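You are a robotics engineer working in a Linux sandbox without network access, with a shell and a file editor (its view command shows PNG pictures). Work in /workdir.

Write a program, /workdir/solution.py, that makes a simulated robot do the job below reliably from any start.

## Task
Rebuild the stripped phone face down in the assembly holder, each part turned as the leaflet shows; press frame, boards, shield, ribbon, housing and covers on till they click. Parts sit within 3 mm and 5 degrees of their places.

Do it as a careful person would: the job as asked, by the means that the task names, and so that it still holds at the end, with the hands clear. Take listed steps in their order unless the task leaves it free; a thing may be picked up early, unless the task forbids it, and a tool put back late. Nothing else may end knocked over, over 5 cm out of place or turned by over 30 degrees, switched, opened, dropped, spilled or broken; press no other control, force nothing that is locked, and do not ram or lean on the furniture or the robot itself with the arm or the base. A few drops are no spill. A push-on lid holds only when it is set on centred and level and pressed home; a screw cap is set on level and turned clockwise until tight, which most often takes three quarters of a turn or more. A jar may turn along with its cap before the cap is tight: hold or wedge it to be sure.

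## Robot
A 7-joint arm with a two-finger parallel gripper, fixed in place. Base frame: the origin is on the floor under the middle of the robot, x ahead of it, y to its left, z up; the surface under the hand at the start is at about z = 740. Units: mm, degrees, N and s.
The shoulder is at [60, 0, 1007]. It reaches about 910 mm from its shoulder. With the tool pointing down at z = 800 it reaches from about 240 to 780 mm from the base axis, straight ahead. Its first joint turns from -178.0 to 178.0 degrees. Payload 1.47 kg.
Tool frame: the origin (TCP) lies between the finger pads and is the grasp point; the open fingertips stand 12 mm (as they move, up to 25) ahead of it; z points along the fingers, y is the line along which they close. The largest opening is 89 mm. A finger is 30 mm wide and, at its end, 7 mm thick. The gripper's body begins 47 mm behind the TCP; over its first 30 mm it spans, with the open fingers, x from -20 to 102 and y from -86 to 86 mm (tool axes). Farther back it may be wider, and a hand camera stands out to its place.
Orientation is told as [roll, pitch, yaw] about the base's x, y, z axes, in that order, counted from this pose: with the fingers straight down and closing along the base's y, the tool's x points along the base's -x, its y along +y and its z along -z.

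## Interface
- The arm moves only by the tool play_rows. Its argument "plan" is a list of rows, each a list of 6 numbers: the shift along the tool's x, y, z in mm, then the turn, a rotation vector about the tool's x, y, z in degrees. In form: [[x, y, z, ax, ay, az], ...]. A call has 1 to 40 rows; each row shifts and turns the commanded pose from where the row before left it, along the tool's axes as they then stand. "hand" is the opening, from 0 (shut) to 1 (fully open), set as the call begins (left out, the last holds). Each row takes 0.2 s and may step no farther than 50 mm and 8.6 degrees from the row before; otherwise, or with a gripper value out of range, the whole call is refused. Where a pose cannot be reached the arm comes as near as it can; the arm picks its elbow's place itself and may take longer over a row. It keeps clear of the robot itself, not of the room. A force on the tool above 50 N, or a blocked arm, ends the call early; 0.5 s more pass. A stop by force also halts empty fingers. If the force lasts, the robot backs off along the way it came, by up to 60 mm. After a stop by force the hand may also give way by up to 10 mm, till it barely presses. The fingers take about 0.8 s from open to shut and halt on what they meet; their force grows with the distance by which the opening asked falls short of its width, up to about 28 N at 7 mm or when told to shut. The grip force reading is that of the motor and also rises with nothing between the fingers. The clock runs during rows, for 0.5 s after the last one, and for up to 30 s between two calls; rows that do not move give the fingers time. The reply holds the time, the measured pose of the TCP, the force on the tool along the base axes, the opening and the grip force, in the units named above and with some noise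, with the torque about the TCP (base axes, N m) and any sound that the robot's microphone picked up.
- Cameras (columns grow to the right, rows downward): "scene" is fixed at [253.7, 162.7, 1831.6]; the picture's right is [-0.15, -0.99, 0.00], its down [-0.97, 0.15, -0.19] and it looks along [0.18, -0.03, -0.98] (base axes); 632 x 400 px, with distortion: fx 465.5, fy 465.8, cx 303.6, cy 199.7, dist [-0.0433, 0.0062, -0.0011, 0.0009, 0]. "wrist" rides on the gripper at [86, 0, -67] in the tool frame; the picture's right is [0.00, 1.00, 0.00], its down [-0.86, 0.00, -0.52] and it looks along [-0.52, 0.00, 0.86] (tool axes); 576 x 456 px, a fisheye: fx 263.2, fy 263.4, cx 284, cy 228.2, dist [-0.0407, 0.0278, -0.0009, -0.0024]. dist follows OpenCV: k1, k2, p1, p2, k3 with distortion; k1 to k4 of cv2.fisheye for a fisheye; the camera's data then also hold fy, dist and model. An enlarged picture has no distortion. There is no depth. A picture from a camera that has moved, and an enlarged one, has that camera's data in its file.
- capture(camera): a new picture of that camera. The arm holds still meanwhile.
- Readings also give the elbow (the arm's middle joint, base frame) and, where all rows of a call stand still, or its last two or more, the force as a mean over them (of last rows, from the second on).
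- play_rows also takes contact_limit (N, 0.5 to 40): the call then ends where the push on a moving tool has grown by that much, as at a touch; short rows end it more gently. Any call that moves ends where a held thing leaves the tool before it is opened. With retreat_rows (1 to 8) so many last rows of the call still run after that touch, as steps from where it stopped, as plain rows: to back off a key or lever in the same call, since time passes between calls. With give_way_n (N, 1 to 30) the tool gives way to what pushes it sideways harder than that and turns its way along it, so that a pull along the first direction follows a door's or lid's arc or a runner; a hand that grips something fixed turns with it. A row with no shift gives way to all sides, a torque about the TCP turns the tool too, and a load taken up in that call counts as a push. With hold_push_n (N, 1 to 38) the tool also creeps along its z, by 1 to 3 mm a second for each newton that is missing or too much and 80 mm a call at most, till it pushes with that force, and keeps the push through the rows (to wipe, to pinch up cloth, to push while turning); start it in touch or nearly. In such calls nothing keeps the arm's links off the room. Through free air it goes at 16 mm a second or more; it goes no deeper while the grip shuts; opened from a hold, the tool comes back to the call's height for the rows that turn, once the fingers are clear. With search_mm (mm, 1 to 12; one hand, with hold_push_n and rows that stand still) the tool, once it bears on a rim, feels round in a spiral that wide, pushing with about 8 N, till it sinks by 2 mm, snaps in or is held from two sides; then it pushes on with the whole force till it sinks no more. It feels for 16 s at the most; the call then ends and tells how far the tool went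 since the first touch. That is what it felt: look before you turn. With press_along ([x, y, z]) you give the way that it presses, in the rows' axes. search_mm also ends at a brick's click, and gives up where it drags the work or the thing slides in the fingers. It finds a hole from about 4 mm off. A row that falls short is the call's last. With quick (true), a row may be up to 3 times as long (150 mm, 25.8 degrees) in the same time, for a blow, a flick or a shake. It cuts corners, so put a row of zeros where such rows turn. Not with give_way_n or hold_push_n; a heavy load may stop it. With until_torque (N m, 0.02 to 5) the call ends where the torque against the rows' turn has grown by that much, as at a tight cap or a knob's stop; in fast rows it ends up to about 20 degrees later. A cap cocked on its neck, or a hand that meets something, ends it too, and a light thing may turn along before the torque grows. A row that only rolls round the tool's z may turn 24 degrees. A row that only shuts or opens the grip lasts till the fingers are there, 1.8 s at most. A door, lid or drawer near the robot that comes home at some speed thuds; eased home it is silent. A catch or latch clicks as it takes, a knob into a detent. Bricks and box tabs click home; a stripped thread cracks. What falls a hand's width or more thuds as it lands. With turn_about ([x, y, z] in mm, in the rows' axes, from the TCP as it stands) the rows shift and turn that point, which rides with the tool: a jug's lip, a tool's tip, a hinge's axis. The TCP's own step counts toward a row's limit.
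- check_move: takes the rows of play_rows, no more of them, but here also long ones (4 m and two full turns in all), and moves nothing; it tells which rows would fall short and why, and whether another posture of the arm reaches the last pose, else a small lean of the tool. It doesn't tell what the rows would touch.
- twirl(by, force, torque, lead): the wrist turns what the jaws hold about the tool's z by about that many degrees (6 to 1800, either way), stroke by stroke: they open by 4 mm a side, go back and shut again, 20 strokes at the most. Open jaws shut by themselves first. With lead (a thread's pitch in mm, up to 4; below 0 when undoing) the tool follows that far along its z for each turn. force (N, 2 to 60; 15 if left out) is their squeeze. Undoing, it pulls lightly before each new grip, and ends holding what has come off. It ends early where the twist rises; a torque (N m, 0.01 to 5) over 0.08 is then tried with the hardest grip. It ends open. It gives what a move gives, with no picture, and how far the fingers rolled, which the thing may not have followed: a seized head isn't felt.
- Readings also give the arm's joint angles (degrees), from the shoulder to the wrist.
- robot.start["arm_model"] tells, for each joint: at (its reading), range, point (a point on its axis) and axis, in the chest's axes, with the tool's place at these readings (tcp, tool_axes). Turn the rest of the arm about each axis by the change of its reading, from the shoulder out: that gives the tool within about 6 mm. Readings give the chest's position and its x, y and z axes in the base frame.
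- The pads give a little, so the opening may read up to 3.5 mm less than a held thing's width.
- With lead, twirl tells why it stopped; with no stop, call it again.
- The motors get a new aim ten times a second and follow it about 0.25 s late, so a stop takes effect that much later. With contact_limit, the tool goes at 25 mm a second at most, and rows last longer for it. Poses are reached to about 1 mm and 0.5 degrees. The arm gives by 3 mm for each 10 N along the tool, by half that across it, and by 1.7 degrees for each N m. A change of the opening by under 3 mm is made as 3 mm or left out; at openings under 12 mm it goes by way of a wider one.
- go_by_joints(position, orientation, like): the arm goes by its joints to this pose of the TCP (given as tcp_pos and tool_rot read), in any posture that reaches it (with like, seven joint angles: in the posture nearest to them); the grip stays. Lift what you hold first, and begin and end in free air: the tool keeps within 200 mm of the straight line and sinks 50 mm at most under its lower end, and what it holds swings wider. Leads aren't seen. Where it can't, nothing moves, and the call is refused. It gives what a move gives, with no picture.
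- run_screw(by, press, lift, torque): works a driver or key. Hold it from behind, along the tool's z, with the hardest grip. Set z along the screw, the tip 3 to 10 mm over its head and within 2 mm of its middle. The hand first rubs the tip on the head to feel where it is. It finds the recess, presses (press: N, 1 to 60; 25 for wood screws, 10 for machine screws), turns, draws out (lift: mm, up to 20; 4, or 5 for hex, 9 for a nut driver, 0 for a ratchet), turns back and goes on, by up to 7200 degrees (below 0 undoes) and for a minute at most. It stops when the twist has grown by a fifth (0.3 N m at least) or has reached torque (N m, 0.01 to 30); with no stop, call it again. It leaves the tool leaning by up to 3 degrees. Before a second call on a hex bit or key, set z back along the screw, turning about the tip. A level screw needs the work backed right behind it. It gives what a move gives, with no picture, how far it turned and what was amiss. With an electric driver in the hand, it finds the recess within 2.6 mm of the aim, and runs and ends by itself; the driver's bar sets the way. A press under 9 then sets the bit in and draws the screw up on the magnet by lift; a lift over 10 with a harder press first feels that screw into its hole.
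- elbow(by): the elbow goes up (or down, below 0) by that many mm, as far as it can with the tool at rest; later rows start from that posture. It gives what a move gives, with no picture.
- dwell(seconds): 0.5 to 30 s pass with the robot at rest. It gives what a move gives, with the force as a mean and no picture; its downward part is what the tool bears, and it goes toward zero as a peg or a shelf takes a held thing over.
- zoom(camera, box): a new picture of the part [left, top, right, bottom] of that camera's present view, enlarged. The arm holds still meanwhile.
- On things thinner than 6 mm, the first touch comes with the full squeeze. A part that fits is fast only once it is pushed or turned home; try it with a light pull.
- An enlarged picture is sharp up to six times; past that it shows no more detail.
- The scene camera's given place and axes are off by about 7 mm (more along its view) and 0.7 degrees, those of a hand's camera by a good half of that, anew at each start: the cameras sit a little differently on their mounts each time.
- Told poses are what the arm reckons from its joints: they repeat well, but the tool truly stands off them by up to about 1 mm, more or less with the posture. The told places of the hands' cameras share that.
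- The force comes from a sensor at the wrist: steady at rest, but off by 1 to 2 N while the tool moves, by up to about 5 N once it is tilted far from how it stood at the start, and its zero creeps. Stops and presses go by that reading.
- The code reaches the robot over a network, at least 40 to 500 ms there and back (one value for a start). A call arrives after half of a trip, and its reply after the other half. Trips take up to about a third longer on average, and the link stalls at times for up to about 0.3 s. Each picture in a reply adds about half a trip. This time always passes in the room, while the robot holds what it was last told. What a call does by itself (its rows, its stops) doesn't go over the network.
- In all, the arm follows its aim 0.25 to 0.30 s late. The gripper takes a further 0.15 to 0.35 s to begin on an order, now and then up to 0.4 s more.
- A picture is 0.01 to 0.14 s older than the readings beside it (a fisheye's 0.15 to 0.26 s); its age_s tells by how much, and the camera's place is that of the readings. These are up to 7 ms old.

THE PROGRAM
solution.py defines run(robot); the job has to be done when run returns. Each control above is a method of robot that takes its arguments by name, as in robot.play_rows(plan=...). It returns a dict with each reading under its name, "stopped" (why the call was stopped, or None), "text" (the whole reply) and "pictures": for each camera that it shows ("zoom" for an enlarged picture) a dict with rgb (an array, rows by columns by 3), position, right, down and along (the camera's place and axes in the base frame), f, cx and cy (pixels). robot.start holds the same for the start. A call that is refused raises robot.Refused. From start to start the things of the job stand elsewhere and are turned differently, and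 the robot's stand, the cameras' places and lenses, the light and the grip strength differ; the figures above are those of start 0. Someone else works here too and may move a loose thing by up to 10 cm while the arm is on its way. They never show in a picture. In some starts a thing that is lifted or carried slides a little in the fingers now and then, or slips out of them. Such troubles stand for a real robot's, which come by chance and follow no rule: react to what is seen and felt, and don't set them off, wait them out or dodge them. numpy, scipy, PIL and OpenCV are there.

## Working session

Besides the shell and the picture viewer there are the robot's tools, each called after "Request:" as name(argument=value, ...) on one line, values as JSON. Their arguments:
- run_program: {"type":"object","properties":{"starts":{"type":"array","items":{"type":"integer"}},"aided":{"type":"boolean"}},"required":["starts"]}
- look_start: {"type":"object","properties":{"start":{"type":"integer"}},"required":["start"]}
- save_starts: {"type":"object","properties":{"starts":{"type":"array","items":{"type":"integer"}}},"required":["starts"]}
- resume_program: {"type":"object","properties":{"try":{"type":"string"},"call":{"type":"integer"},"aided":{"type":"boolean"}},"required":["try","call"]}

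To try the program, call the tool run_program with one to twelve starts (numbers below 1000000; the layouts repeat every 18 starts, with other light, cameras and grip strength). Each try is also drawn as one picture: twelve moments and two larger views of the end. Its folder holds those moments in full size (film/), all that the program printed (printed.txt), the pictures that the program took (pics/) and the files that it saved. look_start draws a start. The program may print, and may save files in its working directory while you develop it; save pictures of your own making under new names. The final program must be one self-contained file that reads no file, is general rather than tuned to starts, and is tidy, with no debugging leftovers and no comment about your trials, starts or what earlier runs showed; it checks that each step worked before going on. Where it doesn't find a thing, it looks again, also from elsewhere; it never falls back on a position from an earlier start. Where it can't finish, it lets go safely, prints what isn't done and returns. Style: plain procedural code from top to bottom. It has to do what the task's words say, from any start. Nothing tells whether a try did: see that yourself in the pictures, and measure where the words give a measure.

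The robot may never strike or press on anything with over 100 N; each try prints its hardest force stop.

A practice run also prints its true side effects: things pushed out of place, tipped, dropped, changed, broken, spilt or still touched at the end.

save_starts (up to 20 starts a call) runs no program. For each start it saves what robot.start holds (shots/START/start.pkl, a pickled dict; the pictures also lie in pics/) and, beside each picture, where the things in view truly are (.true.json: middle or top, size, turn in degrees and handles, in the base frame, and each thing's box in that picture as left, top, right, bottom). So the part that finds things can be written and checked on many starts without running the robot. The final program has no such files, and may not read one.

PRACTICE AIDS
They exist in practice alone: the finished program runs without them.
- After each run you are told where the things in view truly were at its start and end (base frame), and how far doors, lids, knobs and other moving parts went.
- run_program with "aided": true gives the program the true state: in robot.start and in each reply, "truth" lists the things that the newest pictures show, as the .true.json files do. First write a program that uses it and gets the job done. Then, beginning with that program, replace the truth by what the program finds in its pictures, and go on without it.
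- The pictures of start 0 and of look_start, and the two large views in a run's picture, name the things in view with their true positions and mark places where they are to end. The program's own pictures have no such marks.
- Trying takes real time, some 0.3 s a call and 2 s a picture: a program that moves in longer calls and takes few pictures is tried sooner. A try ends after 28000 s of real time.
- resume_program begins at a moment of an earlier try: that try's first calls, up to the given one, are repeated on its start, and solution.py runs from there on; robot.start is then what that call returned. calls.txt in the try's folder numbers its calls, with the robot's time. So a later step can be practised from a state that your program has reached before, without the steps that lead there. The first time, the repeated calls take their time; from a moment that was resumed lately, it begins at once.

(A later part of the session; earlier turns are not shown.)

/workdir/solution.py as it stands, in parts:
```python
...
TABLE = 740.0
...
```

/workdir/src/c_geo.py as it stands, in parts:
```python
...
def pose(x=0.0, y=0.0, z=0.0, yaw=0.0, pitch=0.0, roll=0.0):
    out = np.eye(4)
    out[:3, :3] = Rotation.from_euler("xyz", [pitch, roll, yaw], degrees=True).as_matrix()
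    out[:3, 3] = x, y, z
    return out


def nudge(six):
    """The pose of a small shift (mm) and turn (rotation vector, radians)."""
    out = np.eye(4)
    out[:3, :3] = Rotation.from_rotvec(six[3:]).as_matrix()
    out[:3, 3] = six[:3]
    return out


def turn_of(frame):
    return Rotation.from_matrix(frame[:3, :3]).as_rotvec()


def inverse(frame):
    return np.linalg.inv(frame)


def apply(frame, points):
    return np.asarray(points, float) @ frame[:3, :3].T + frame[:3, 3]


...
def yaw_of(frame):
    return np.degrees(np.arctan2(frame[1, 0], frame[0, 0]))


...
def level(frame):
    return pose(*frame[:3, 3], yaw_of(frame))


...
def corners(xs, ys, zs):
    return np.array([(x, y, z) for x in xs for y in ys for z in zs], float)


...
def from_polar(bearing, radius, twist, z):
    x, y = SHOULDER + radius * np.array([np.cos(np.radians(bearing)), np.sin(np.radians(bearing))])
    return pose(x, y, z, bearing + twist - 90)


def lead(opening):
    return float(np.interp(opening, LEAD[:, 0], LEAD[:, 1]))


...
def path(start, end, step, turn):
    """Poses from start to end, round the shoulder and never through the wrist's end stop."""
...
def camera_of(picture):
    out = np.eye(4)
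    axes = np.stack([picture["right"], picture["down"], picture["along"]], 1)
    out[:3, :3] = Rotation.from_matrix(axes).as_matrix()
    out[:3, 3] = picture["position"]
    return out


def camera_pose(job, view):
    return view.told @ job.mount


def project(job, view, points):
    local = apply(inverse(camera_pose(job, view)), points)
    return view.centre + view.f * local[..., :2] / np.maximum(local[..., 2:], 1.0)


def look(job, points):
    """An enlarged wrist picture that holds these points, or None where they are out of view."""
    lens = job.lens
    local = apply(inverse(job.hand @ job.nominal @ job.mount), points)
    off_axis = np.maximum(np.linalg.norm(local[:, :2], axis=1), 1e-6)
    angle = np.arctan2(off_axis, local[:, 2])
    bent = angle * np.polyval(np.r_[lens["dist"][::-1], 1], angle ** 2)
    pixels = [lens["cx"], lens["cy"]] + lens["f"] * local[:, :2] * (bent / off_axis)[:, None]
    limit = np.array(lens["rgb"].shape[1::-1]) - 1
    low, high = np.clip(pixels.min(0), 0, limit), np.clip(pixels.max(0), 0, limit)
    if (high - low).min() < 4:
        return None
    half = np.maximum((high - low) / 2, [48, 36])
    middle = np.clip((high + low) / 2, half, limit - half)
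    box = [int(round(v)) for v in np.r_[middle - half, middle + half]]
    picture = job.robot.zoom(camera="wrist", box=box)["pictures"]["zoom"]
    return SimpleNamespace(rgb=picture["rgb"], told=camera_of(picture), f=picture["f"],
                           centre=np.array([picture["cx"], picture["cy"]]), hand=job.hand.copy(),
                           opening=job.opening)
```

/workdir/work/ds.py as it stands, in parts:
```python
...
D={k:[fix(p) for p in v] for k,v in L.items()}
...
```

View /workdir/work/t.png

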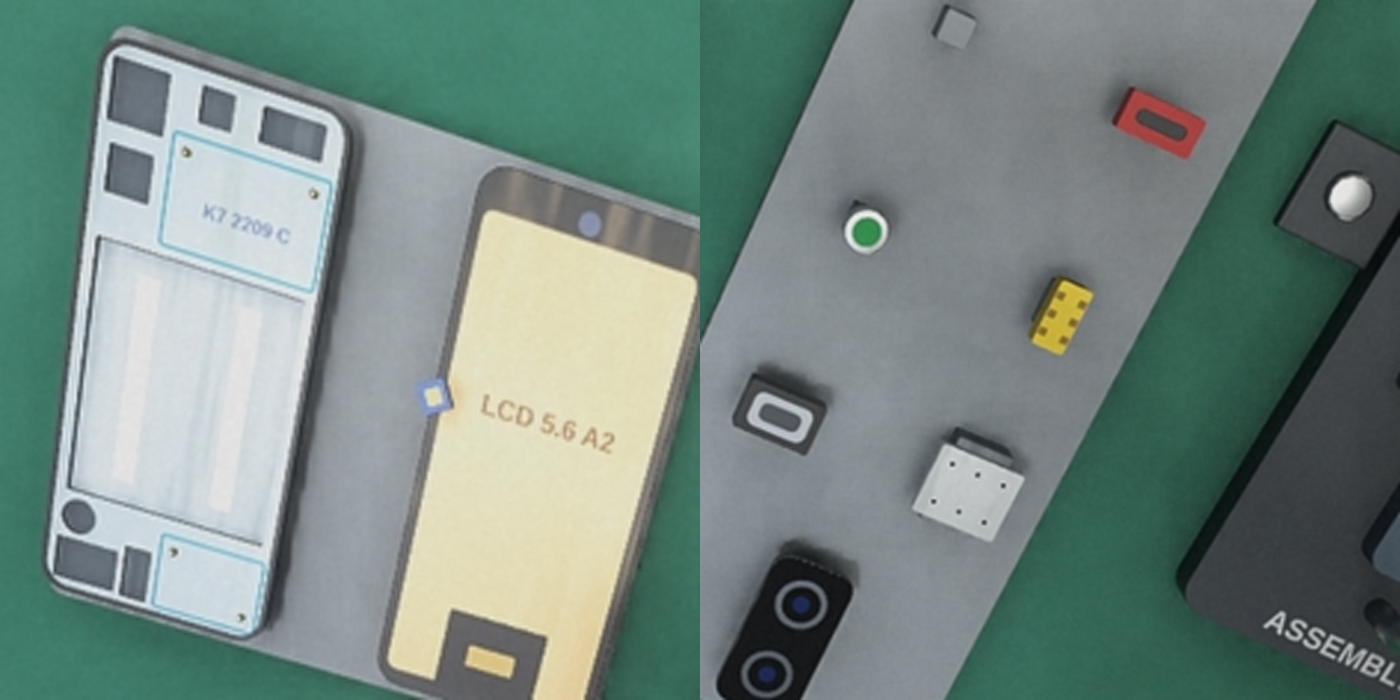

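```bash
cd /workdir && cat > src/b_parts.py <<'E'


# ---------------------------------------------------------------- the parts

def box(x, y, width, length, radius=0.0, z=0.0, wall=0.0):
    """A rounded outline at height z, with a wall down from it outside (> 0) or inside (< 0)."""
    return x, y, width, length, radius, z, wall


def disc(x, y, diameter, z=0.0, wall=0.0):
    return box(x, y, diameter, diameter, diameter / 2, z, wall)


def lens_rings(x, y, *diameters):
    return [disc(x, y, d, 0.2) for d in diameters]


def part(name, size, radius, marks, period=360, tint=None, **handling):
    """A part's looks: it repeats itself each period degrees, and tint is (hues, area, share)."""
    body = box(0, 0, size[0], size[1], radius, 0.0, size[2])
    return SimpleNamespace(name=name, size=np.array(size, float), outlines=[body] + marks,
                           period=period, tint=tint, **handling)


HOLDER = part("assembly holder", (110, 184, 10), 6,
              [box(0, 85.4, 92, 9, 0, 0.1), box(0, 0, 52, 130, 4, 8)],
              tint=((35, 70), box(0, 85.4, 90, 7), 0.6))
SCREEN = part("screen", (66, 142, 1.8), 8,
              [box(0, -3, 60, 126, 3, 0.2), box(0, -56, 30, 24, 1, 0.2), box(0, -56, 14, 6, 0, 0.3),
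               disc(-2, 64, 6, 0.2)])
FRAME = part("frame", (66, 142, 6), 8,
             [box(0, 0, 62, 138, 6.5), box(0, -9, 57, 67, 0, -3, -2), disc(-24, -49.25, 10, -3)]
             + [box(x, y, w, h, 0, -3) for x, y, w, h in (
                 (-22, 59, 15, 15), (-22, 41, 12, 12), (-2, 62, 9, 9), (18, 62, 17, 9),
                 (-20.5, -61.5, 18, 12), (-6, -60.5, 8, 15))])
LARGE_BOARD = part("large board", (42, 27, 1.2), 1,
                   [disc(-17, 9.5, 4.6), disc(17, 9.5, 4.6), box(-4, -2, 14, 11, 0, 1.0, 1.0),
                    box(11.5, 2, 7, 6, 0, 0.75), box(13, -9.5, 9, 4, 0, 0.55)],
                   tint=((175, 215), box(0, 0, 40, 25), 0.35))
SMALL_BOARD = part("small board", (30, 21, 1.2), 1,
                   [disc(-11, 6.5, 4.6), disc(11, -6.5, 4.6), box(7, 7.5, 9, 4, 0, 0.55),
                    box(-4.4, -7, 8.4, 6.8, 0, 2.7)],
                   tint=((175, 215), box(0, 0, 28, 19), 0.35))
GOLD_CAMERA = part("gold camera", (11, 11, 6), 0.5, lens_rings(0, 0, 7.7, 5.8, 2.6), 90,
                   tint=((25, 65), box(0, 0, 10, 10), 0.25))
LARGE_CAMERA = part("large camera", (14, 14, 6), 0.5, lens_rings(0, 0, 11.2, 8.56, 3.75), 90)
EAR_SPEAKER = part("ear speaker", (16, 8, 5), 0.5, [box(0, 0, 11, 3, 1.5, 0.2)], 180,
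                   tint=((340, 380), box(0, 0, 15, 7), 0.4))
SELFIE_CAMERA = part("selfie camera", (8, 8, 5), 0.5, [box(0, 0, 4.5, 4.5, 0, 0.2)], 90,
                     tint=((210, 255), box(0, 0, 7.5, 7.5), 0.3))
JACK = part("headphone jack", (7, 14, 5.3), 0.5,
            [box(x, y, 1.65, 1.65, 0, 0.1) for x in (-2.42, 2.42) for y in (-4, 0, 4)], 180,
            tint=((35, 70), box(0, 0, 6, 13), 0.5))
LOUDSPEAKER = part("loudspeaker", (17, 11, 5), 0.5,
                   [box(0, 0, 13.1, 7.6, 2.2, 0.2), box(0, 0, 9, 4, 1.7, 0.2)], 180)
MOTOR = part("vibration motor", (9, 9, 4.8), 4.5, [disc(0, 0, 6, 0.2)], 1,
             tint=((95, 155), disc(0, 0, 5), 0.6))
BATTERY = part("battery", (56, 66, 4.9), 1.5,
               [box(0, 28, 55, 9, 1, 0.1), box(-16, 29.2, 12, 6.5, 0, 0.2)],
               tint=((10, 50), box(-16, 29.2, 10, 5), 0.5))
SHIELD = part("shield", (19, 16, 2.9), 1,
              [disc(x, y, 0.85) for x in (-6, 0, 6) for y in (-4.5, 4.5)], 180)
RIBBON = part("ribbon", (10, 87, 1.2), 1.2, [box(0, 0, 10, 75)], 180,
              tint=((5, 50), box(0, 0, 8, 72), 0.6))
HOUSING = part("housing", (66, 142, 1.2), 8,
               [box(-22, 50, 15, 33, 2.5), box(0, -9.5, 60, 70, 2.5), box(12, 48, 26.8, 22.8, 2, 0.1),
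                box(12, 48, 20.3, 16.3, 1, 0.1), box(0, -58, 40, 9, 2, 0.1)])
BACK_PLATE = part("back plate", (66, 142, 1), 8, [box(-22, 50, 15, 33, 2.4, 0, -1)],
                  tint=((195, 235), box(0, -10, 56, 66), 0.6))
LENS_COVER = part("lens cover", (19, 37, 2.2), 4,
                  lens_rings(0, 9, 11.24, 8.56, 3.75) + lens_rings(0, -9, 11.24, 8.56, 3.75), 180)

ORDER = [SCREEN, FRAME, LARGE_BOARD, SMALL_BOARD, GOLD_CAMERA, LARGE_CAMERA, EAR_SPEAKER,
         SELFIE_CAMERA, JACK, LOUDSPEAKER, MOTOR, BATTERY, SHIELD, RIBBON, HOUSING, BACK_PLATE,
         LENS_COVER]
E
cat > src/d_vision.py <<'E'


def blot(job, view, frame, xs, ys, zs):
    """Marks what a block hides in the picture."""
    pixels = np.clip(project(job, view, apply(frame, corners(xs, ys, zs))), -2e4, 2e4)
    cv2.fillConvexPoly(view.free, cv2.convexHull(pixels.astype(np.int32)), 0)


def blot_hand(job, view):
    view.free = np.ones(view.rgb.shape[:2], np.uint8)
    half, tip = view.opening / 2, -lead(view.opening)
    for side in (-1, 1):
        blot(job, view, view.hand, side * np.array([half - 0.6, half + 8.5]), (-16, 14), (tip, tip + 42))
        blot(job, view, view.hand, side * np.array([half + 5, half + 16]), (-12, 12), (tip + 16, tip + 42))
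    view.free[max(0, int(view.centre[1] + view.f * np.tan(np.radians(26)))):] = 0


# ---------------------------------------------------------------- finding a part roughly

def trace(outline, step):
    """Points along a rounded outline, and the outward normals there."""
    x, y, width, length, radius = outline[:5]
    inner = np.array([width, length]) / 2 - radius
    points, normals = [], []
    for quarter in range(4):
        normal = np.array([np.cos(quarter * np.pi / 2), np.sin(quarter * np.pi / 2)]).round()
        along = np.array([-normal[1], normal[0]])
        half = max(abs(along) @ inner - 0.2, 0)
        count = int(np.ceil(2 * half / step))
        for share in (np.arange(count) + 0.5) / max(count, 1):
            points.append(normal * (abs(normal) @ inner + radius) + along * half * (2 * share - 1))
            normals.append(normal)
        count = int(np.ceil(np.pi / 2 * radius / step)) if radius > 0.7 or not inner.any() else 0
        for angle in (quarter + (np.arange(count) + 0.5) / max(count, 1)) * np.pi / 2:
            normals.append(np.array([np.cos(angle), np.sin(angle)]))
            points.append(inner * (normal + along) + radius * normals[-1])
    return np.array(points) + [x, y], np.array(normals)


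def edge_model(outlines, step):
    """Rows of point, normal, the side from which it shows (0 for any) and the outline's number."""
    rows = []
    for number, outline in enumerate(outlines):
        points, normals = trace(outline, step)
        z, wall = outline[5:]
        for height, side in [(z, 0)] + ([(z - abs(wall), np.sign(wall))] if wall else []):
            fill = np.ones((len(points), 1))
            rows.append(np.hstack([points, height * fill, normals, 0 * fill, side * fill, number * fill]))
    return np.vstack(rows)


def facing(model, eye):
    """Which of the model's points show from an eye, given in the model's frame."""
    toward = eye - model[:, :3]
    slope = (toward * model[:, 3:6]).sum(1) / toward[:, 2]
    return (model[:, 6] == 0) | (slope * model[:, 6] > 0.3)


def plan_view(job, views, plane, half, scale):
    """The plane seen from above: its colours, and a field of the directions of its edges."""
    size = (2 * np.ceil(np.array(half) * scale)).astype(int) + 1
    to_plane = np.array([[1, 0, -(size[0] // 2)], [0, 1, -(size[1] // 2)], [0, 0, scale]])
    colours = np.zeros((size[1], size[0], 3), np.uint8)
    field = np.zeros((size[1], size[0], 2), np.float32)
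    best = np.zeros((size[1], size[0]), np.float32)
    for view in views:
        local = inverse(camera_pose(job, view)) @ plane
        lens = np.array([[view.f, 0, view.centre[0]], [0, view.f, view.centre[1]], [0, 0, 1]])
        warp = lens @ local[:3, [0, 1, 3]] @ to_plane
        flags = cv2.INTER_LINEAR | cv2.WARP_INVERSE_MAP
        blur = max(0.3, 0.4 * view.f / max(local[2, 3], 50) / scale)
        rgb = cv2.warpPerspective(cv2.GaussianBlur(view.rgb, (0, 0), blur), warp, tuple(size), flags=flags,
                                  borderMode=cv2.BORDER_REPLICATE)
        inside = cv2.distanceTransform(np.pad(view.free, 1), cv2.DIST_L1, 3)[1:-1, 1:-1]
        inside = cv2.warpPerspective(inside, warp, tuple(size), flags=flags)
        shade = cv2.GaussianBlur(np.log(rgb.astype(np.float32) + 40), (0, 0), 0.6)
        gx, gy = cv2.Sobel(shade, -1, 1, 0, scale=0.125), cv2.Sobel(shade, -1, 0, 1, scale=0.125)
        xx, yy, xy = (gx * gx).sum(2), (gy * gy).sum(2), (gx * gy).sum(2)
        better = inside > best
        field[better] = (np.dstack([xx - yy, 2 * xy]) / (xx + yy + 0.035 ** 2)[..., None])[better]
        colours[better], best[better] = rgb[better], inside[better]
    return colours, field, best > 0


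def tinted(colours, hues):
    hue, saturation, value = cv2.split(cv2.cvtColor(colours.astype(np.float32), cv2.COLOR_RGB2HSV))
    return ((hue - hues[0]) % 360 < hues[1] - hues[0]) & (saturation > 0.2) & (value > 20)


def area_points(outline):
    x, y, width, length = outline[:4]
    shares = np.linspace(-0.45, 0.45, 9)
    return corners(x + width * shares, y + length * shares, [0])


def search(job, views, thing, plane, reach, swing=180.0, finest=4.0, count=1):
    """The best matches (score, pose) of a part within reach and swing of a pose, in its plane."""
    radius = np.linalg.norm(thing.size[:2]) / 2
    scale = min(finest, 45 / radius * (1 if swing > 30 else 2))
    margin = int(np.ceil((radius + 4) * scale))
    colours, field, seen = plan_view(job, views, plane, np.array([1, 1]) * reach + margin / scale, scale)
    model = edge_model([o for o in thing.outlines if abs(o[5]) < 4], 0.7 / scale)
    eye = apply(inverse(plane), camera_pose(job, views[0])[:3, 3])
    swing = min(swing, thing.period / 2)
    steps = int(np.ceil(2 * swing / np.degrees(1.8 / (radius * scale))))
    yaws = ((np.arange(steps) + 0.5) / steps * 2 - 1) * swing
    best = best_yaw = None
    for yaw in yaws:
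        turned = pose(yaw=yaw)
        shown = model[facing(model, apply(inverse(turned), eye))]
        points, normals = apply(turned, shown[:, :3]), apply(turned, shown[:, 3:6])
        flat = points[:, :2] + (points[:, :2] - eye[:2]) * points[:, 2:] / (eye[2] - points[:, 2:])
        cells = np.clip(np.round(flat * scale).astype(int) + margin, 0, 2 * margin)
        weights = np.bincount(shown[:, 7].astype(int))[shown[:, 7].astype(int)] ** -0.5
        double = np.c_[normals[:, 0] ** 2 - normals[:, 1] ** 2, 2 * normals[:, 0] * normals[:, 1]]
        template = np.zeros((2 * margin + 1, 2 * margin + 1, 2), np.float32)
        np.add.at(template, (cells[:, 1], cells[:, 0]), double * (weights / weights.sum())[:, None])
        score = cv2.matchTemplate(field, template, cv2.TM_CCORR)
        if best is None:
            best, best_yaw = score, np.full(score.shape, yaw)
        best_yaw[score > best] = yaw
        best = np.maximum(best, score)
    peaks = np.argwhere(best >= cv2.dilate(best, np.ones((margin // 2 * 2 + 1,) * 2)))
    peaks = peaks[np.argsort(-best[tuple(peaks.T)])[:200]]
    tint = tinted(colours, thing.tint[0]) if thing.tint else None
    found = []
    for row, column in peaks:
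        x, y = (np.array([column, row]) - np.array(best.shape[::-1]) // 2) / scale
        local, score = pose(x, y, 0, best_yaw[row, column]), float(best[row, column])
        if thing.tint:
            cells = np.round(apply(local, area_points(thing.tint[1]))[:, :2] * scale).astype(int)
            cells = tuple((cells + np.array(tint.shape[::-1]) // 2).T[::-1])
            if seen[cells].any():
                score *= 0.3 + 0.7 * min(1.0, tint[cells].sum() / seen[cells].sum() / thing.tint[2])
        found.append((score, plane @ local))
    return sorted(found, key=lambda match: -match[0])[:count]


# ---------------------------------------------------------------- measuring a part closely

def find_edges(job, view, model, frame, reach):
    """Looks across each edge of the model for the picture's edge, within reach (mm).

    Returns the model rows that should show, whether each was found, and for each the pixel where
    it lies, the direction across it, and the pixels to a millimetre in that direction.
    """
    model = model[facing(model, apply(inverse(frame), camera_pose(job, view)[:3, 3]))]
    pixels = project(job, view, apply(frame, model[:, :3]))
    cells = np.round(pixels).astype(int)
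    inside = ((cells > 3) & (cells < np.array(view.free.shape[::-1]) - 4)).all(1)
    inside[inside] = view.free[cells[inside, 1], cells[inside, 0]] > 0
    model, pixels = model[inside], pixels[inside]
    if not len(model):
        return model, np.zeros(0, bool), pixels, pixels, np.zeros(0)
    along = project(job, view, apply(frame, model[:, :3] + 0.1 * np.cross([0, 0, 1], model[:, 3:6]))) - pixels
    along /= np.linalg.norm(along, axis=1)[:, None]
    across = np.c_[along[:, 1], -along[:, 0]]
    outward = project(job, view, apply(frame, model[:, :3] + 0.1 * model[:, 3:6])) - pixels
    scale = np.abs((outward * across).sum(1)) / 0.1
    span = int(np.ceil(2 * reach * np.median(scale))) + 8
    offsets = np.arange(-span, span + 1) / 2
    spots = (pixels[:, None, None] + across[:, None, None] * offsets[:, None, None]
             + along[:, None, None] * np.array([-2.0, -1, 0, 1, 2])[:, None])
    spots = spots.reshape(len(model), -1, 2).astype(np.float32)
    profile = cv2.remap(view.rgb.astype(np.float32), spots[..., 0], spots[..., 1], cv2.INTER_LINEAR,
                        borderMode=cv2.BORDER_REPLICATE).reshape(len(model), -1, 5, 3).mean(2)
    rise = np.linalg.norm(profile[:, 6:] + profile[:, 5:-1] + profile[:, 4:-2]
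                          - profile[:, 2:-4] - profile[:, 1:-5] - profile[:, :-6], axis=2) / 3
    before, middle, after, offsets = rise[:, :-2], rise[:, 1:-1], rise[:, 2:], offsets[4:-4]
    width = np.maximum(reach * scale, 1.2)[:, None]
    merit = (np.sqrt(middle) * (middle >= np.maximum(before, after)) * (middle > 8)
             * np.exp(-(offsets / width) ** 2) * (np.abs(offsets) < 1.2 * width))
    pick = np.arange(len(model)), merit.argmax(1)
    curve = np.minimum(before[pick] - 2 * middle[pick] + after[pick], -1e-6)
    offset = offsets[pick[1]] + np.clip(0.25 * (before[pick] - after[pick]) / curve, -0.5, 0.5)
    return model, merit[pick] > 0, pixels + across * offset[:, None], across, scale


def misfit(job, view, frame, edges):
    """How far the found edges lie from the model (mm), and how that varies with part and camera."""
    model, found, pixels, across, scale = (item[edges[1]] for item in edges)
    to_camera = inverse(camera_pose(job, view)) @ frame
    local = apply(to_camera, model[:, :3])
    rays = local[:, :2] / local[:, 2:]
    error = ((pixels - view.centre - view.f * rays) * across).sum(1) / scale
    slope = np.c_[across, -(across * rays).sum(1)] * (view.f / local[:, 2] / scale)[:, None]
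    own = slope @ to_camera[:3, :3]
    return error, np.c_[own, np.cross(model[:, :3], own)], -np.c_[slope, np.cross(local, slope)]


def refine(job, views, outlines, guess, spread, reach=1.0):
    """Fits a pose to the pictures. spread tells how far it may lie off in the plane, in height and in tilt.

    Returns the pose and the share of the model's edges that the pictures bear out.
    """
    model = edge_model(outlines, np.clip(sum(o[2] + o[3] for o in outlines) / 300, 0.25, 1.2))
    prior = np.array([spread[0], spread[0], spread[1], *np.radians([spread[2], spread[2], 3 * spread[0]])]) ** -2.0
    frame, share = guess, 0.0
    for stage, width in enumerate(np.geomspace(reach, 0.3, 5)):
        edges = [find_edges(job, view, model, frame, width) for view in views]
        for _ in range(4):
            parts = [misfit(job, view, frame, found) for view, found in zip(views, edges)]
            error, slopes = np.concatenate([p[0] for p in parts]), np.vstack([p[1] for p in parts])
            if len(error) < 12:
                return guess, 0.0
            weights = 1 / (1 + (error / (0.4 * width)) ** 2) * min(1, 60 / len(error)) / (0.2 * width) ** 2
            drift = inverse(guess) @ frame
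            pull = prior * np.r_[drift[:3, 3], turn_of(drift)]
            step = np.linalg.solve(slopes.T * weights @ slopes + np.diag(prior), slopes.T @ (weights * error) - pull)
            frame = frame @ nudge(step)
        share = (np.abs(error - slopes @ step) < 0.25).sum() / sum(len(found[0]) for found in edges)
    return frame, share
E
python3 - <<'E'
import re
s=open('/workdir/src/c_geo.py').read()
s=s.replace('''    return SimpleNamespace(rgb=picture["rgb"], told=camera_of(picture), f=picture["f"],
                           centre=np.array([picture["cx"], picture["cy"]]), hand=job.hand.copy(),
                           opening=job.opening)
''','''    view = SimpleNamespace(rgb=picture["rgb"], told=camera_of(picture), f=picture["f"],
                           centre=np.array([picture["cx"], picture["cy"]]), hand=job.hand.copy(),
                           opening=job.opening)
    blot_hand(job, view)
    return view
''').replace("box = [int(round(v))","window = [int(round(v))").replace("box=box","box=window")
open('/workdir/src/c_geo.py','w').write(s)
E
cat > work/mk.sh <<'E'
#!/bin/bash
# usage: mk.sh [tail]   builds work/core.py, and solution.py = core + tail
cd /workdir; cat src/*.py > work/core.py
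if [ -n "$1" ]; then cat work/core.py "$@" > solution.py; fi
E
chmod +x work/mk.sh; work/mk.sh
cat > work/dbg.py <<'E'
import sys;sys.path.insert(0,'/workdir/work')
from core import *
import pickle,time,glob,json
np.set_printoptions(precision=2,suppress=True,linewidth=200)
BY={p.name:p for p in ORDER+[HOLDER]}
def fmt(T): 
    l=inverse(level(T))@T;r=np.degrees(turn_of(l))
    return '(%.2f %.2f %.2f | %.2f | %.1f %.1f)'%(*T[:3,3],yaw_of(T),r[0],r[1])
def overlay(job,view,outlines,T,size=576,gam=1.0,crop=True):
    k=2
    im=((view.rgb/255.)**gam*255).astype(np.uint8)
    im=cv2.resize(im,None,fx=k,fy=k,interpolation=cv2.INTER_CUBIC)
    fr=cv2.resize(view.free,None,fx=k,fy=k,interpolation=cv2.INTER_NEAREST)
    cs,_=cv2.findContours(1-fr,cv2.RETR_LIST,cv2.CHAIN_APPROX_SIMPLE);cv2.drawContours(im,cs,-1,(0,0,255),1)
    if T is not None:
        m=edge_model(outlines,np.clip(sum(o[2] + o[3] for o in outlines) / 200, 0.4, 2))
        m2,ok,px,_,_=find_edges(job,view,m,T,.3)
        uv=(project(job,view,apply(T,m2[:,:3]))+.5)*k-.5
        for p,o in zip(uv,ok): cv2.circle(im,(int(round(p[0])),int(round(p[1]))),2,(0,255,0) if o else (255,0,0),-1)
        if crop and len(uv):
            c=(uv.min(0)+uv.max(0))/2;h=(uv.max(0)-uv.min(0)).max()*.7
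            a=np.maximum(c-h,0).astype(int);b=(c+h).astype(int);im=im[a[1]:b[1],a[0]:b[0]]
    s=size/max(im.shape[:2]);im=cv2.resize(im,None,fx=s,fy=s,interpolation=cv2.INTER_AREA)
    o=np.zeros((size,size,3),np.uint8);o[:min(size,im.shape[0]),:min(size,im.shape[1])]=im[:size,:size];return o
def sheet(ims,cols,name='/workdir/work/t.png'):
    ims=list(ims)
    while len(ims)%cols: ims.append(np.zeros_like(ims[0]))
    cv2.imwrite(name,np.vstack([np.hstack(ims[i:i+cols]) for i in range(0,len(ims),cols)])[...,::-1])
def label(im,t):
    cv2.putText(im,t,(4,14),0,.45,(0,0,0),3);cv2.putText(im,t,(4,14),0,.45,(255,255,0),1);return im
E
cat > work/v1.py <<'E'
from dbg import *
n,o=pickle.load(open('runs/010_start21/survey.pkl','rb'))
job=SimpleNamespace(mount=np.eye(4))
M=[]
for b,vs in o:
    vs=[SimpleNamespace(**v) for v in vs]
    for v in vs: blot_hand(job,v)
    M.append((b,vs))
for p in [HOLDER]+ORDER:
    t=time.time();c=[]
    for b,vs in M:
        if b==-35: continue
        c+=search(job,vs,p,from_polar(b,500,0,TABLE+(10 if p is HOLDER else 16)),np.array([260,290]),finest=1.6,count=3)
    c.sort(key=lambda m:-m[0])
    print('%-16s %.1fs'%(p.name,time.time()-t),' '.join('%.2f(%d,%d,%d)'%(s,T[0,3],T[1,3],yaw_of(T)) for s,T in c[:5]))
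E
python3 work/v1.py
```

```text
assembly holder  2.9s 0.82(405,358,-44) 0.80(404,361,-43) 0.41(520,479,135) 0.36(626,-166,-31) 0.18(791,-14,45)
screen           3.8s 0.76(218,526,-37) 0.59(617,88,-34) 0.58(140,587,142) 0.56(539,146,-33) 0.55(537,144,-36)
frame            3.4s 0.72(139,584,-34) 0.51(540,149,-33) 0.48(619,90,-34) 0.47(219,529,-37) 0.45(537,146,-34)
large board      20.7s 0.83(515,327,-40) 0.41(525,562,-51) 0.37(579,518,-53) 0.22(633,140,-124) 0.21(598,30,-37)
small board      16.3s 0.83(483,290,-41) 0.39(513,333,-37) 0.37(681,436,-55) 0.29(630,139,53) 0.24(571,50,-37)
gold camera      2.9s 0.66(558,537,-46) 0.51(508,599,-22) 0.50(357,460,-38) 0.43(431,452,-44) 0.38(700,-113,-49)
large camera     3.4s 0.92(318,496,-45) 0.81(318,499,-42) 0.77(225,364,-26) 0.77(224,366,-23) 0.77(212,351,-45)
ear speaker      4.6s 0.92(322,438,-41) 0.90(321,436,-40) 0.81(599,531,-47) 0.48(604,-111,-140) 0.47(617,580,-55)
selfie camera    2.1s 0.71(587,546,-49) 0.66(199,554,-3) 0.63(224,366,8) 0.62(225,364,-38) 0.62(212,353,-36)
headphone jack   4.2s 0.58(292,406,-42) 0.55(293,407,-40) 0.36(680,461,-59) 0.30(556,536,-140) 0.29(701,-111,-118)
loudspeaker      5.6s 0.95(233,407,-44) 0.91(233,406,-42) 0.67(328,488,-135) 0.66(321,436,-42) 0.64(322,437,-44)
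vibration motor  1.2s 0.95(261,437,-19) 0.59(677,479,-55) 0.27(223,366,-19) 0.27(225,363,-55) 0.27(450,313,-55)
battery          16.0s 0.87(436,209,-42) 0.80(435,208,-41) 0.50(522,312,-131) 0.48(666,-54,148) 0.47(635,-106,59)
shield           7.4s 0.57(265,376,-44) 0.57(264,378,-40) 0.40(234,409,-40) 0.38(576,181,-34) 0.36(564,632,-49)
ribbon           8.9s 0.92(533,283,-41) 0.75(669,-91,-121) 0.53(586,542,-139) 0.52(172,212,0) 0.41(568,-169,-174)
housing          3.8s 0.82(538,148,-35) 0.72(537,146,-34) 0.50(137,585,-37) 0.47(619,90,-34) 0.42(222,526,-37)
back plate       3.9s 0.92(619,88,-34) 0.77(621,91,-33) 0.45(390,360,-42) 0.44(405,352,-43) 0.27(471,373,-132)
lens cover       12.3s 0.94(218,360,-44) 0.90(219,357,-42) 0.48(230,372,-44) 0.42(311,490,-45) 0.42(230,371,-39)
```

```bash
cd /workdir && cat > work/v2.py <<'E'
from dbg import *
n,o=pickle.load(open('runs/010_start21/survey.pkl','rb'))
job=SimpleNamespace(mount=np.eye(4))
M=[]
for b,vs in o:
    vs=[SimpleNamespace(**v) for v in vs]
    for v in vs: blot_hand(job,v)
    M.append((b,vs))
ims=[]
for k in (2,3):
  for c in ((351,468),(199,554),(293,407),(265,377)):
    col,f,seen=plan_view(job,M[k][1],pose(*c,757,-43),(20,20),1.6)
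    a=cv2.resize(col,(260,260),interpolation=cv2.INTER_NEAREST)[::-1]
    hsv=np.dstack([np.degrees(np.arctan2(f[...,1],f[...,0]))%360,np.ones(f.shape[:2]),np.linalg.norm(f,axis=2)*255]).astype(np.float32)
    b=cv2.resize(cv2.cvtColor(hsv,cv2.COLOR_HSV2RGB).astype(np.uint8),(260,260),interpolation=cv2.INTER_NEAREST)[::-1]
    ims.append(np.hstack([a,b]))
sheet(ims,2)
col,f,seen=plan_view(job,[v for b,vs in M for v in vs],pose(450,250,740,-90),(600,450),.8)
cv2.imwrite('work/t2.png',col[::-1,:,::-1])
E
python3 work/v2.py
```

```text
(no output)
```

View /workdir/work/t.png

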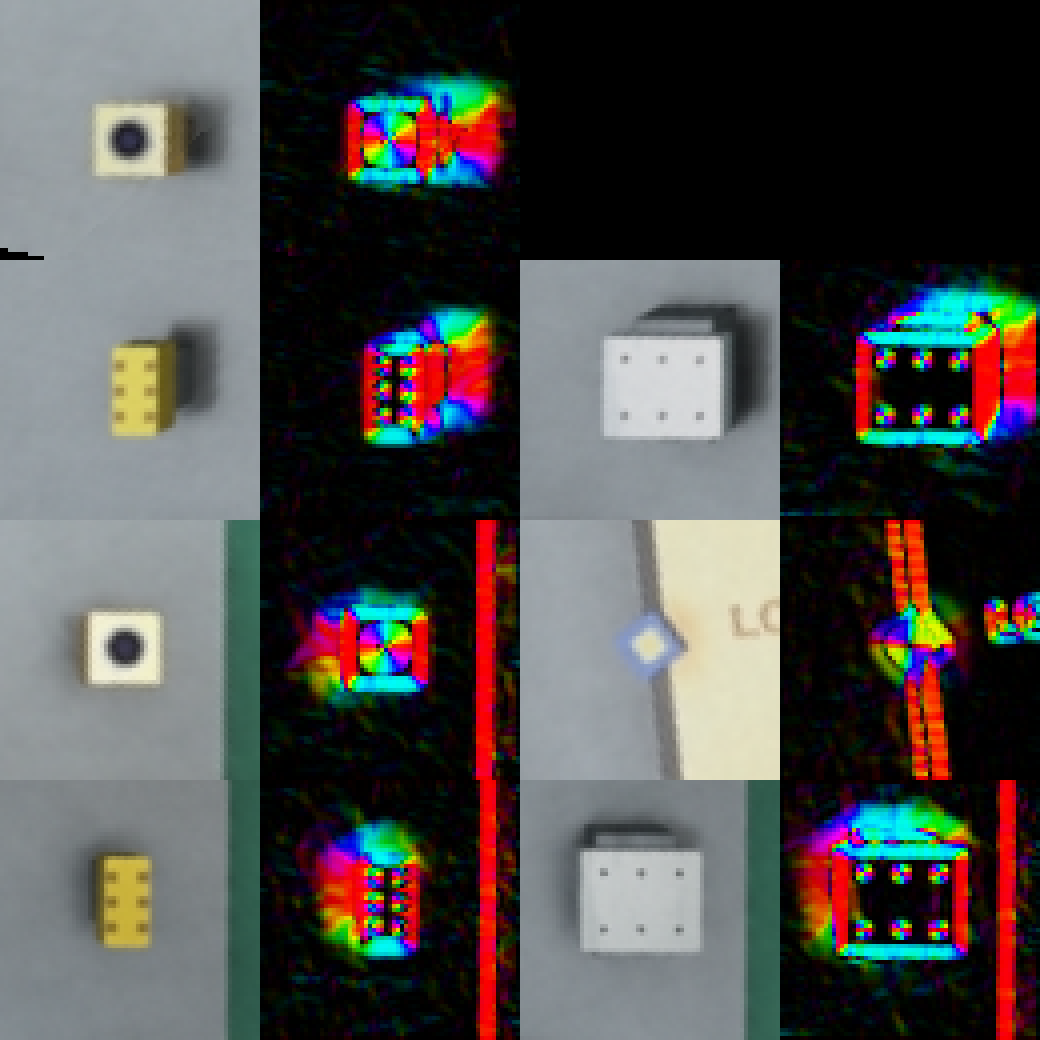

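```bash
cd /workdir && cat > work/v3.py <<'E'
from dbg import *
import ds
job=SimpleNamespace(mount=np.eye(4))
def V(p):
    v=SimpleNamespace(rgb=p['rgb'],told=camera_of(p),f=p['f'],centre=np.array([p['cx'],p['cy']]));v.free=np.ones(v.rgb.shape[:2],np.uint8);return v
G={'holder':[(HOLDER,497,76,750,-90)],'screen':[(SCREEN,428,358,754.8,-92)],'frame':[(FRAME,431,458,759,-92)],'circ':[(LARGE_BOARD,487,-35,754.2,-71),(SMALL_BOARD,440,-51,754.2,-71),(RIBBON,481,-84,754.1,-71)],'batt':[(BATTERY,360,-98,757.9,-71)],'housing':[(HOUSING,516,-210,754,-89)],'plate':[(BACK_PLATE,517,-310,754,-89)],
'smallA':[(LARGE_CAMERA,623,205,759,-105),(GOLD_CAMERA,611,162,759,-105),(EAR_SPEAKER,571,173,758,-105)],'smallB':[(MOTOR,542,227,757.8,-105),(JACK,530,184,758.3,-105),(LOUDSPEAKER,502,238,758,-105),(SHIELD,490,195,755.9,-105),(LENS_COVER,451,229,756.3,-105)]}
def inside(o,P):
    q=abs(P[:,:2]-o[:2])-(np.array(o[2:4])/2-o[4]);return o[4]-np.linalg.norm(np.maximum(q,0),axis=1)-np.minimum(q.max(1),0)
ims=[]
for g,l in G.items():
    for p,x,y,z,yaw in l:
        vs=[V(q) for k in range(4) for q in ds.D[g,k][1:]]
        T,sh=refine(job,vs,p.outlines,pose(x,y,z,yaw),(3,3,2),1.2)
        print(p.name,fmt(T),'%.2f'%sh)
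        P=corners(np.linspace(-.5,.5,150)*p.size[0],np.linspace(-.5,.5,150)*p.size[1],[0]);own=np.full(len(P),-1)
        for i,o in enumerate(p.outlines):
            d=inside(o,P);own[d>-.25]=-1;own[d>.25]=i;P[d>0,2]=o[5]
        out=[]
        for i in range(len(p.outlines)):
            c=[]
            for v in vs:
                uv=np.round(project(job,v,apply(T,P[own==i]))).astype(int);ok=((uv>=0)&(uv<v.rgb.shape[1::-1])).all(1)
                if ok.sum()>3: c.append(np.median(v.rgb[uv[ok,1],uv[ok,0]],0))
            out.append(str(np.median(c,0).astype(int)) if c else '-')
        print('    ',' '.join(out))
        best=max(vs,key=lambda v:len(find_edges(job,v,edge_model(p.outlines[:1],1),T,.3)[0])+1e-3*np.linalg.norm(v.told[:2,3]-T[:2,3]))
        ims.append(label(overlay(job,best,p.outlines,T,330),p.name))
sheet(ims,6)
E
python3 work/v3.py
```

```text
assembly holder (496.85 76.25 749.84 | -89.99 | 0.1 0.2) 0.75
     [79 83 87] [60 65 39] [114 131 147]
screen (427.70 359.18 754.66 | -91.64 | 0.1 0.3) 0.86
     [51 49 48] [183 145  95] [54 52 54] [225 183 101] [ 76  85 114]
frame (430.24 458.63 758.35 | -92.12 | 0.7 -0.1) 0.36
     [69 76 78] [110 122 129] [160 167 172] [105 112 120] [79 86 93] [66 71 77] [72 78 83] [58 64 68] [113 121 130] [103 110 118]
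large board (487.28 -34.14 754.30 | -71.08 | 0.3 0.2) 0.94
     [ 48 149 174] [161 143  81] [107  87  53] [64 64 65] [68 70 75] [248 243 228]
small board (439.98 -50.35 754.17 | -71.23 | -0.3 0.3) 0.87
     [ 61 161 186] [173 155 137] [124 104  67] [253 253 238] [211 212 212]
ribbon (481.13 -84.06 754.17 | -71.03 | 0.1 1.6) 0.66
     [116 119 117] [143  81  24]
battery (359.65 -96.92 758.01 | -71.11 | 0.2 -0.0) 0.96
     [210 214 216] [61 61 63] [250 159  65]
housing (515.50 -208.82 754.26 | -89.07 | 0.1 0.1) 0.83
     [55 57 63] [61 64 66] [132 136 140] [50 51 55] [48 50 54] [ 91  95 106]
back plate (517.14 -309.03 754.34 | -89.04 | 0.0 0.4) 0.80
     [ 97 131 162] [100 103 106]
large camera (622.98 205.93 758.78 | -105.34 | 0.3 0.2) 0.72
     [38 52 53] [52 58 61] [26 28 28] [34 44 80]
gold camera (610.82 161.68 758.55 | -105.19 | 0.8 0.1) 0.43
     [86 71 36] [51 46 31] [34 36 40] [28 29 31]
ear speaker (570.79 174.50 757.66 | -105.22 | 0.4 -0.3) 0.95
     [142  49  47] [39 40 41]
vibration motor (541.77 228.11 757.91 | -103.70 | 1.7 0.5) 0.85
     [138 146 142] [ 60 155  86]
headphone jack (529.70 183.89 758.35 | -105.06 | 0.6 2.6) 0.38
     [137 117  27] [141 120  28] [136 115  26] [140 120  25] [73 75 74] [74 76 74] [77 78 76]
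loudspeaker (501.37 239.15 758.17 | -105.32 | -0.0 -0.2) 0.96
     [79 79 81] [233 237 243] [105 108 111]
shield (489.42 195.60 755.60 | -106.02 | -0.1 1.4) 0.49
     [111 114 114] [175 177 177] [166 167 168] [120 121 120] [115 120 118] [96 97 96] [90 92 92]
lens cover (451.26 230.11 756.28 | -105.38 | 0.2 0.6) 0.95
     [31 32 34] [101 105 112] [25 25 26] [35 46 94] [100 104 110] [30 30 31] [ 39  52 111]
```

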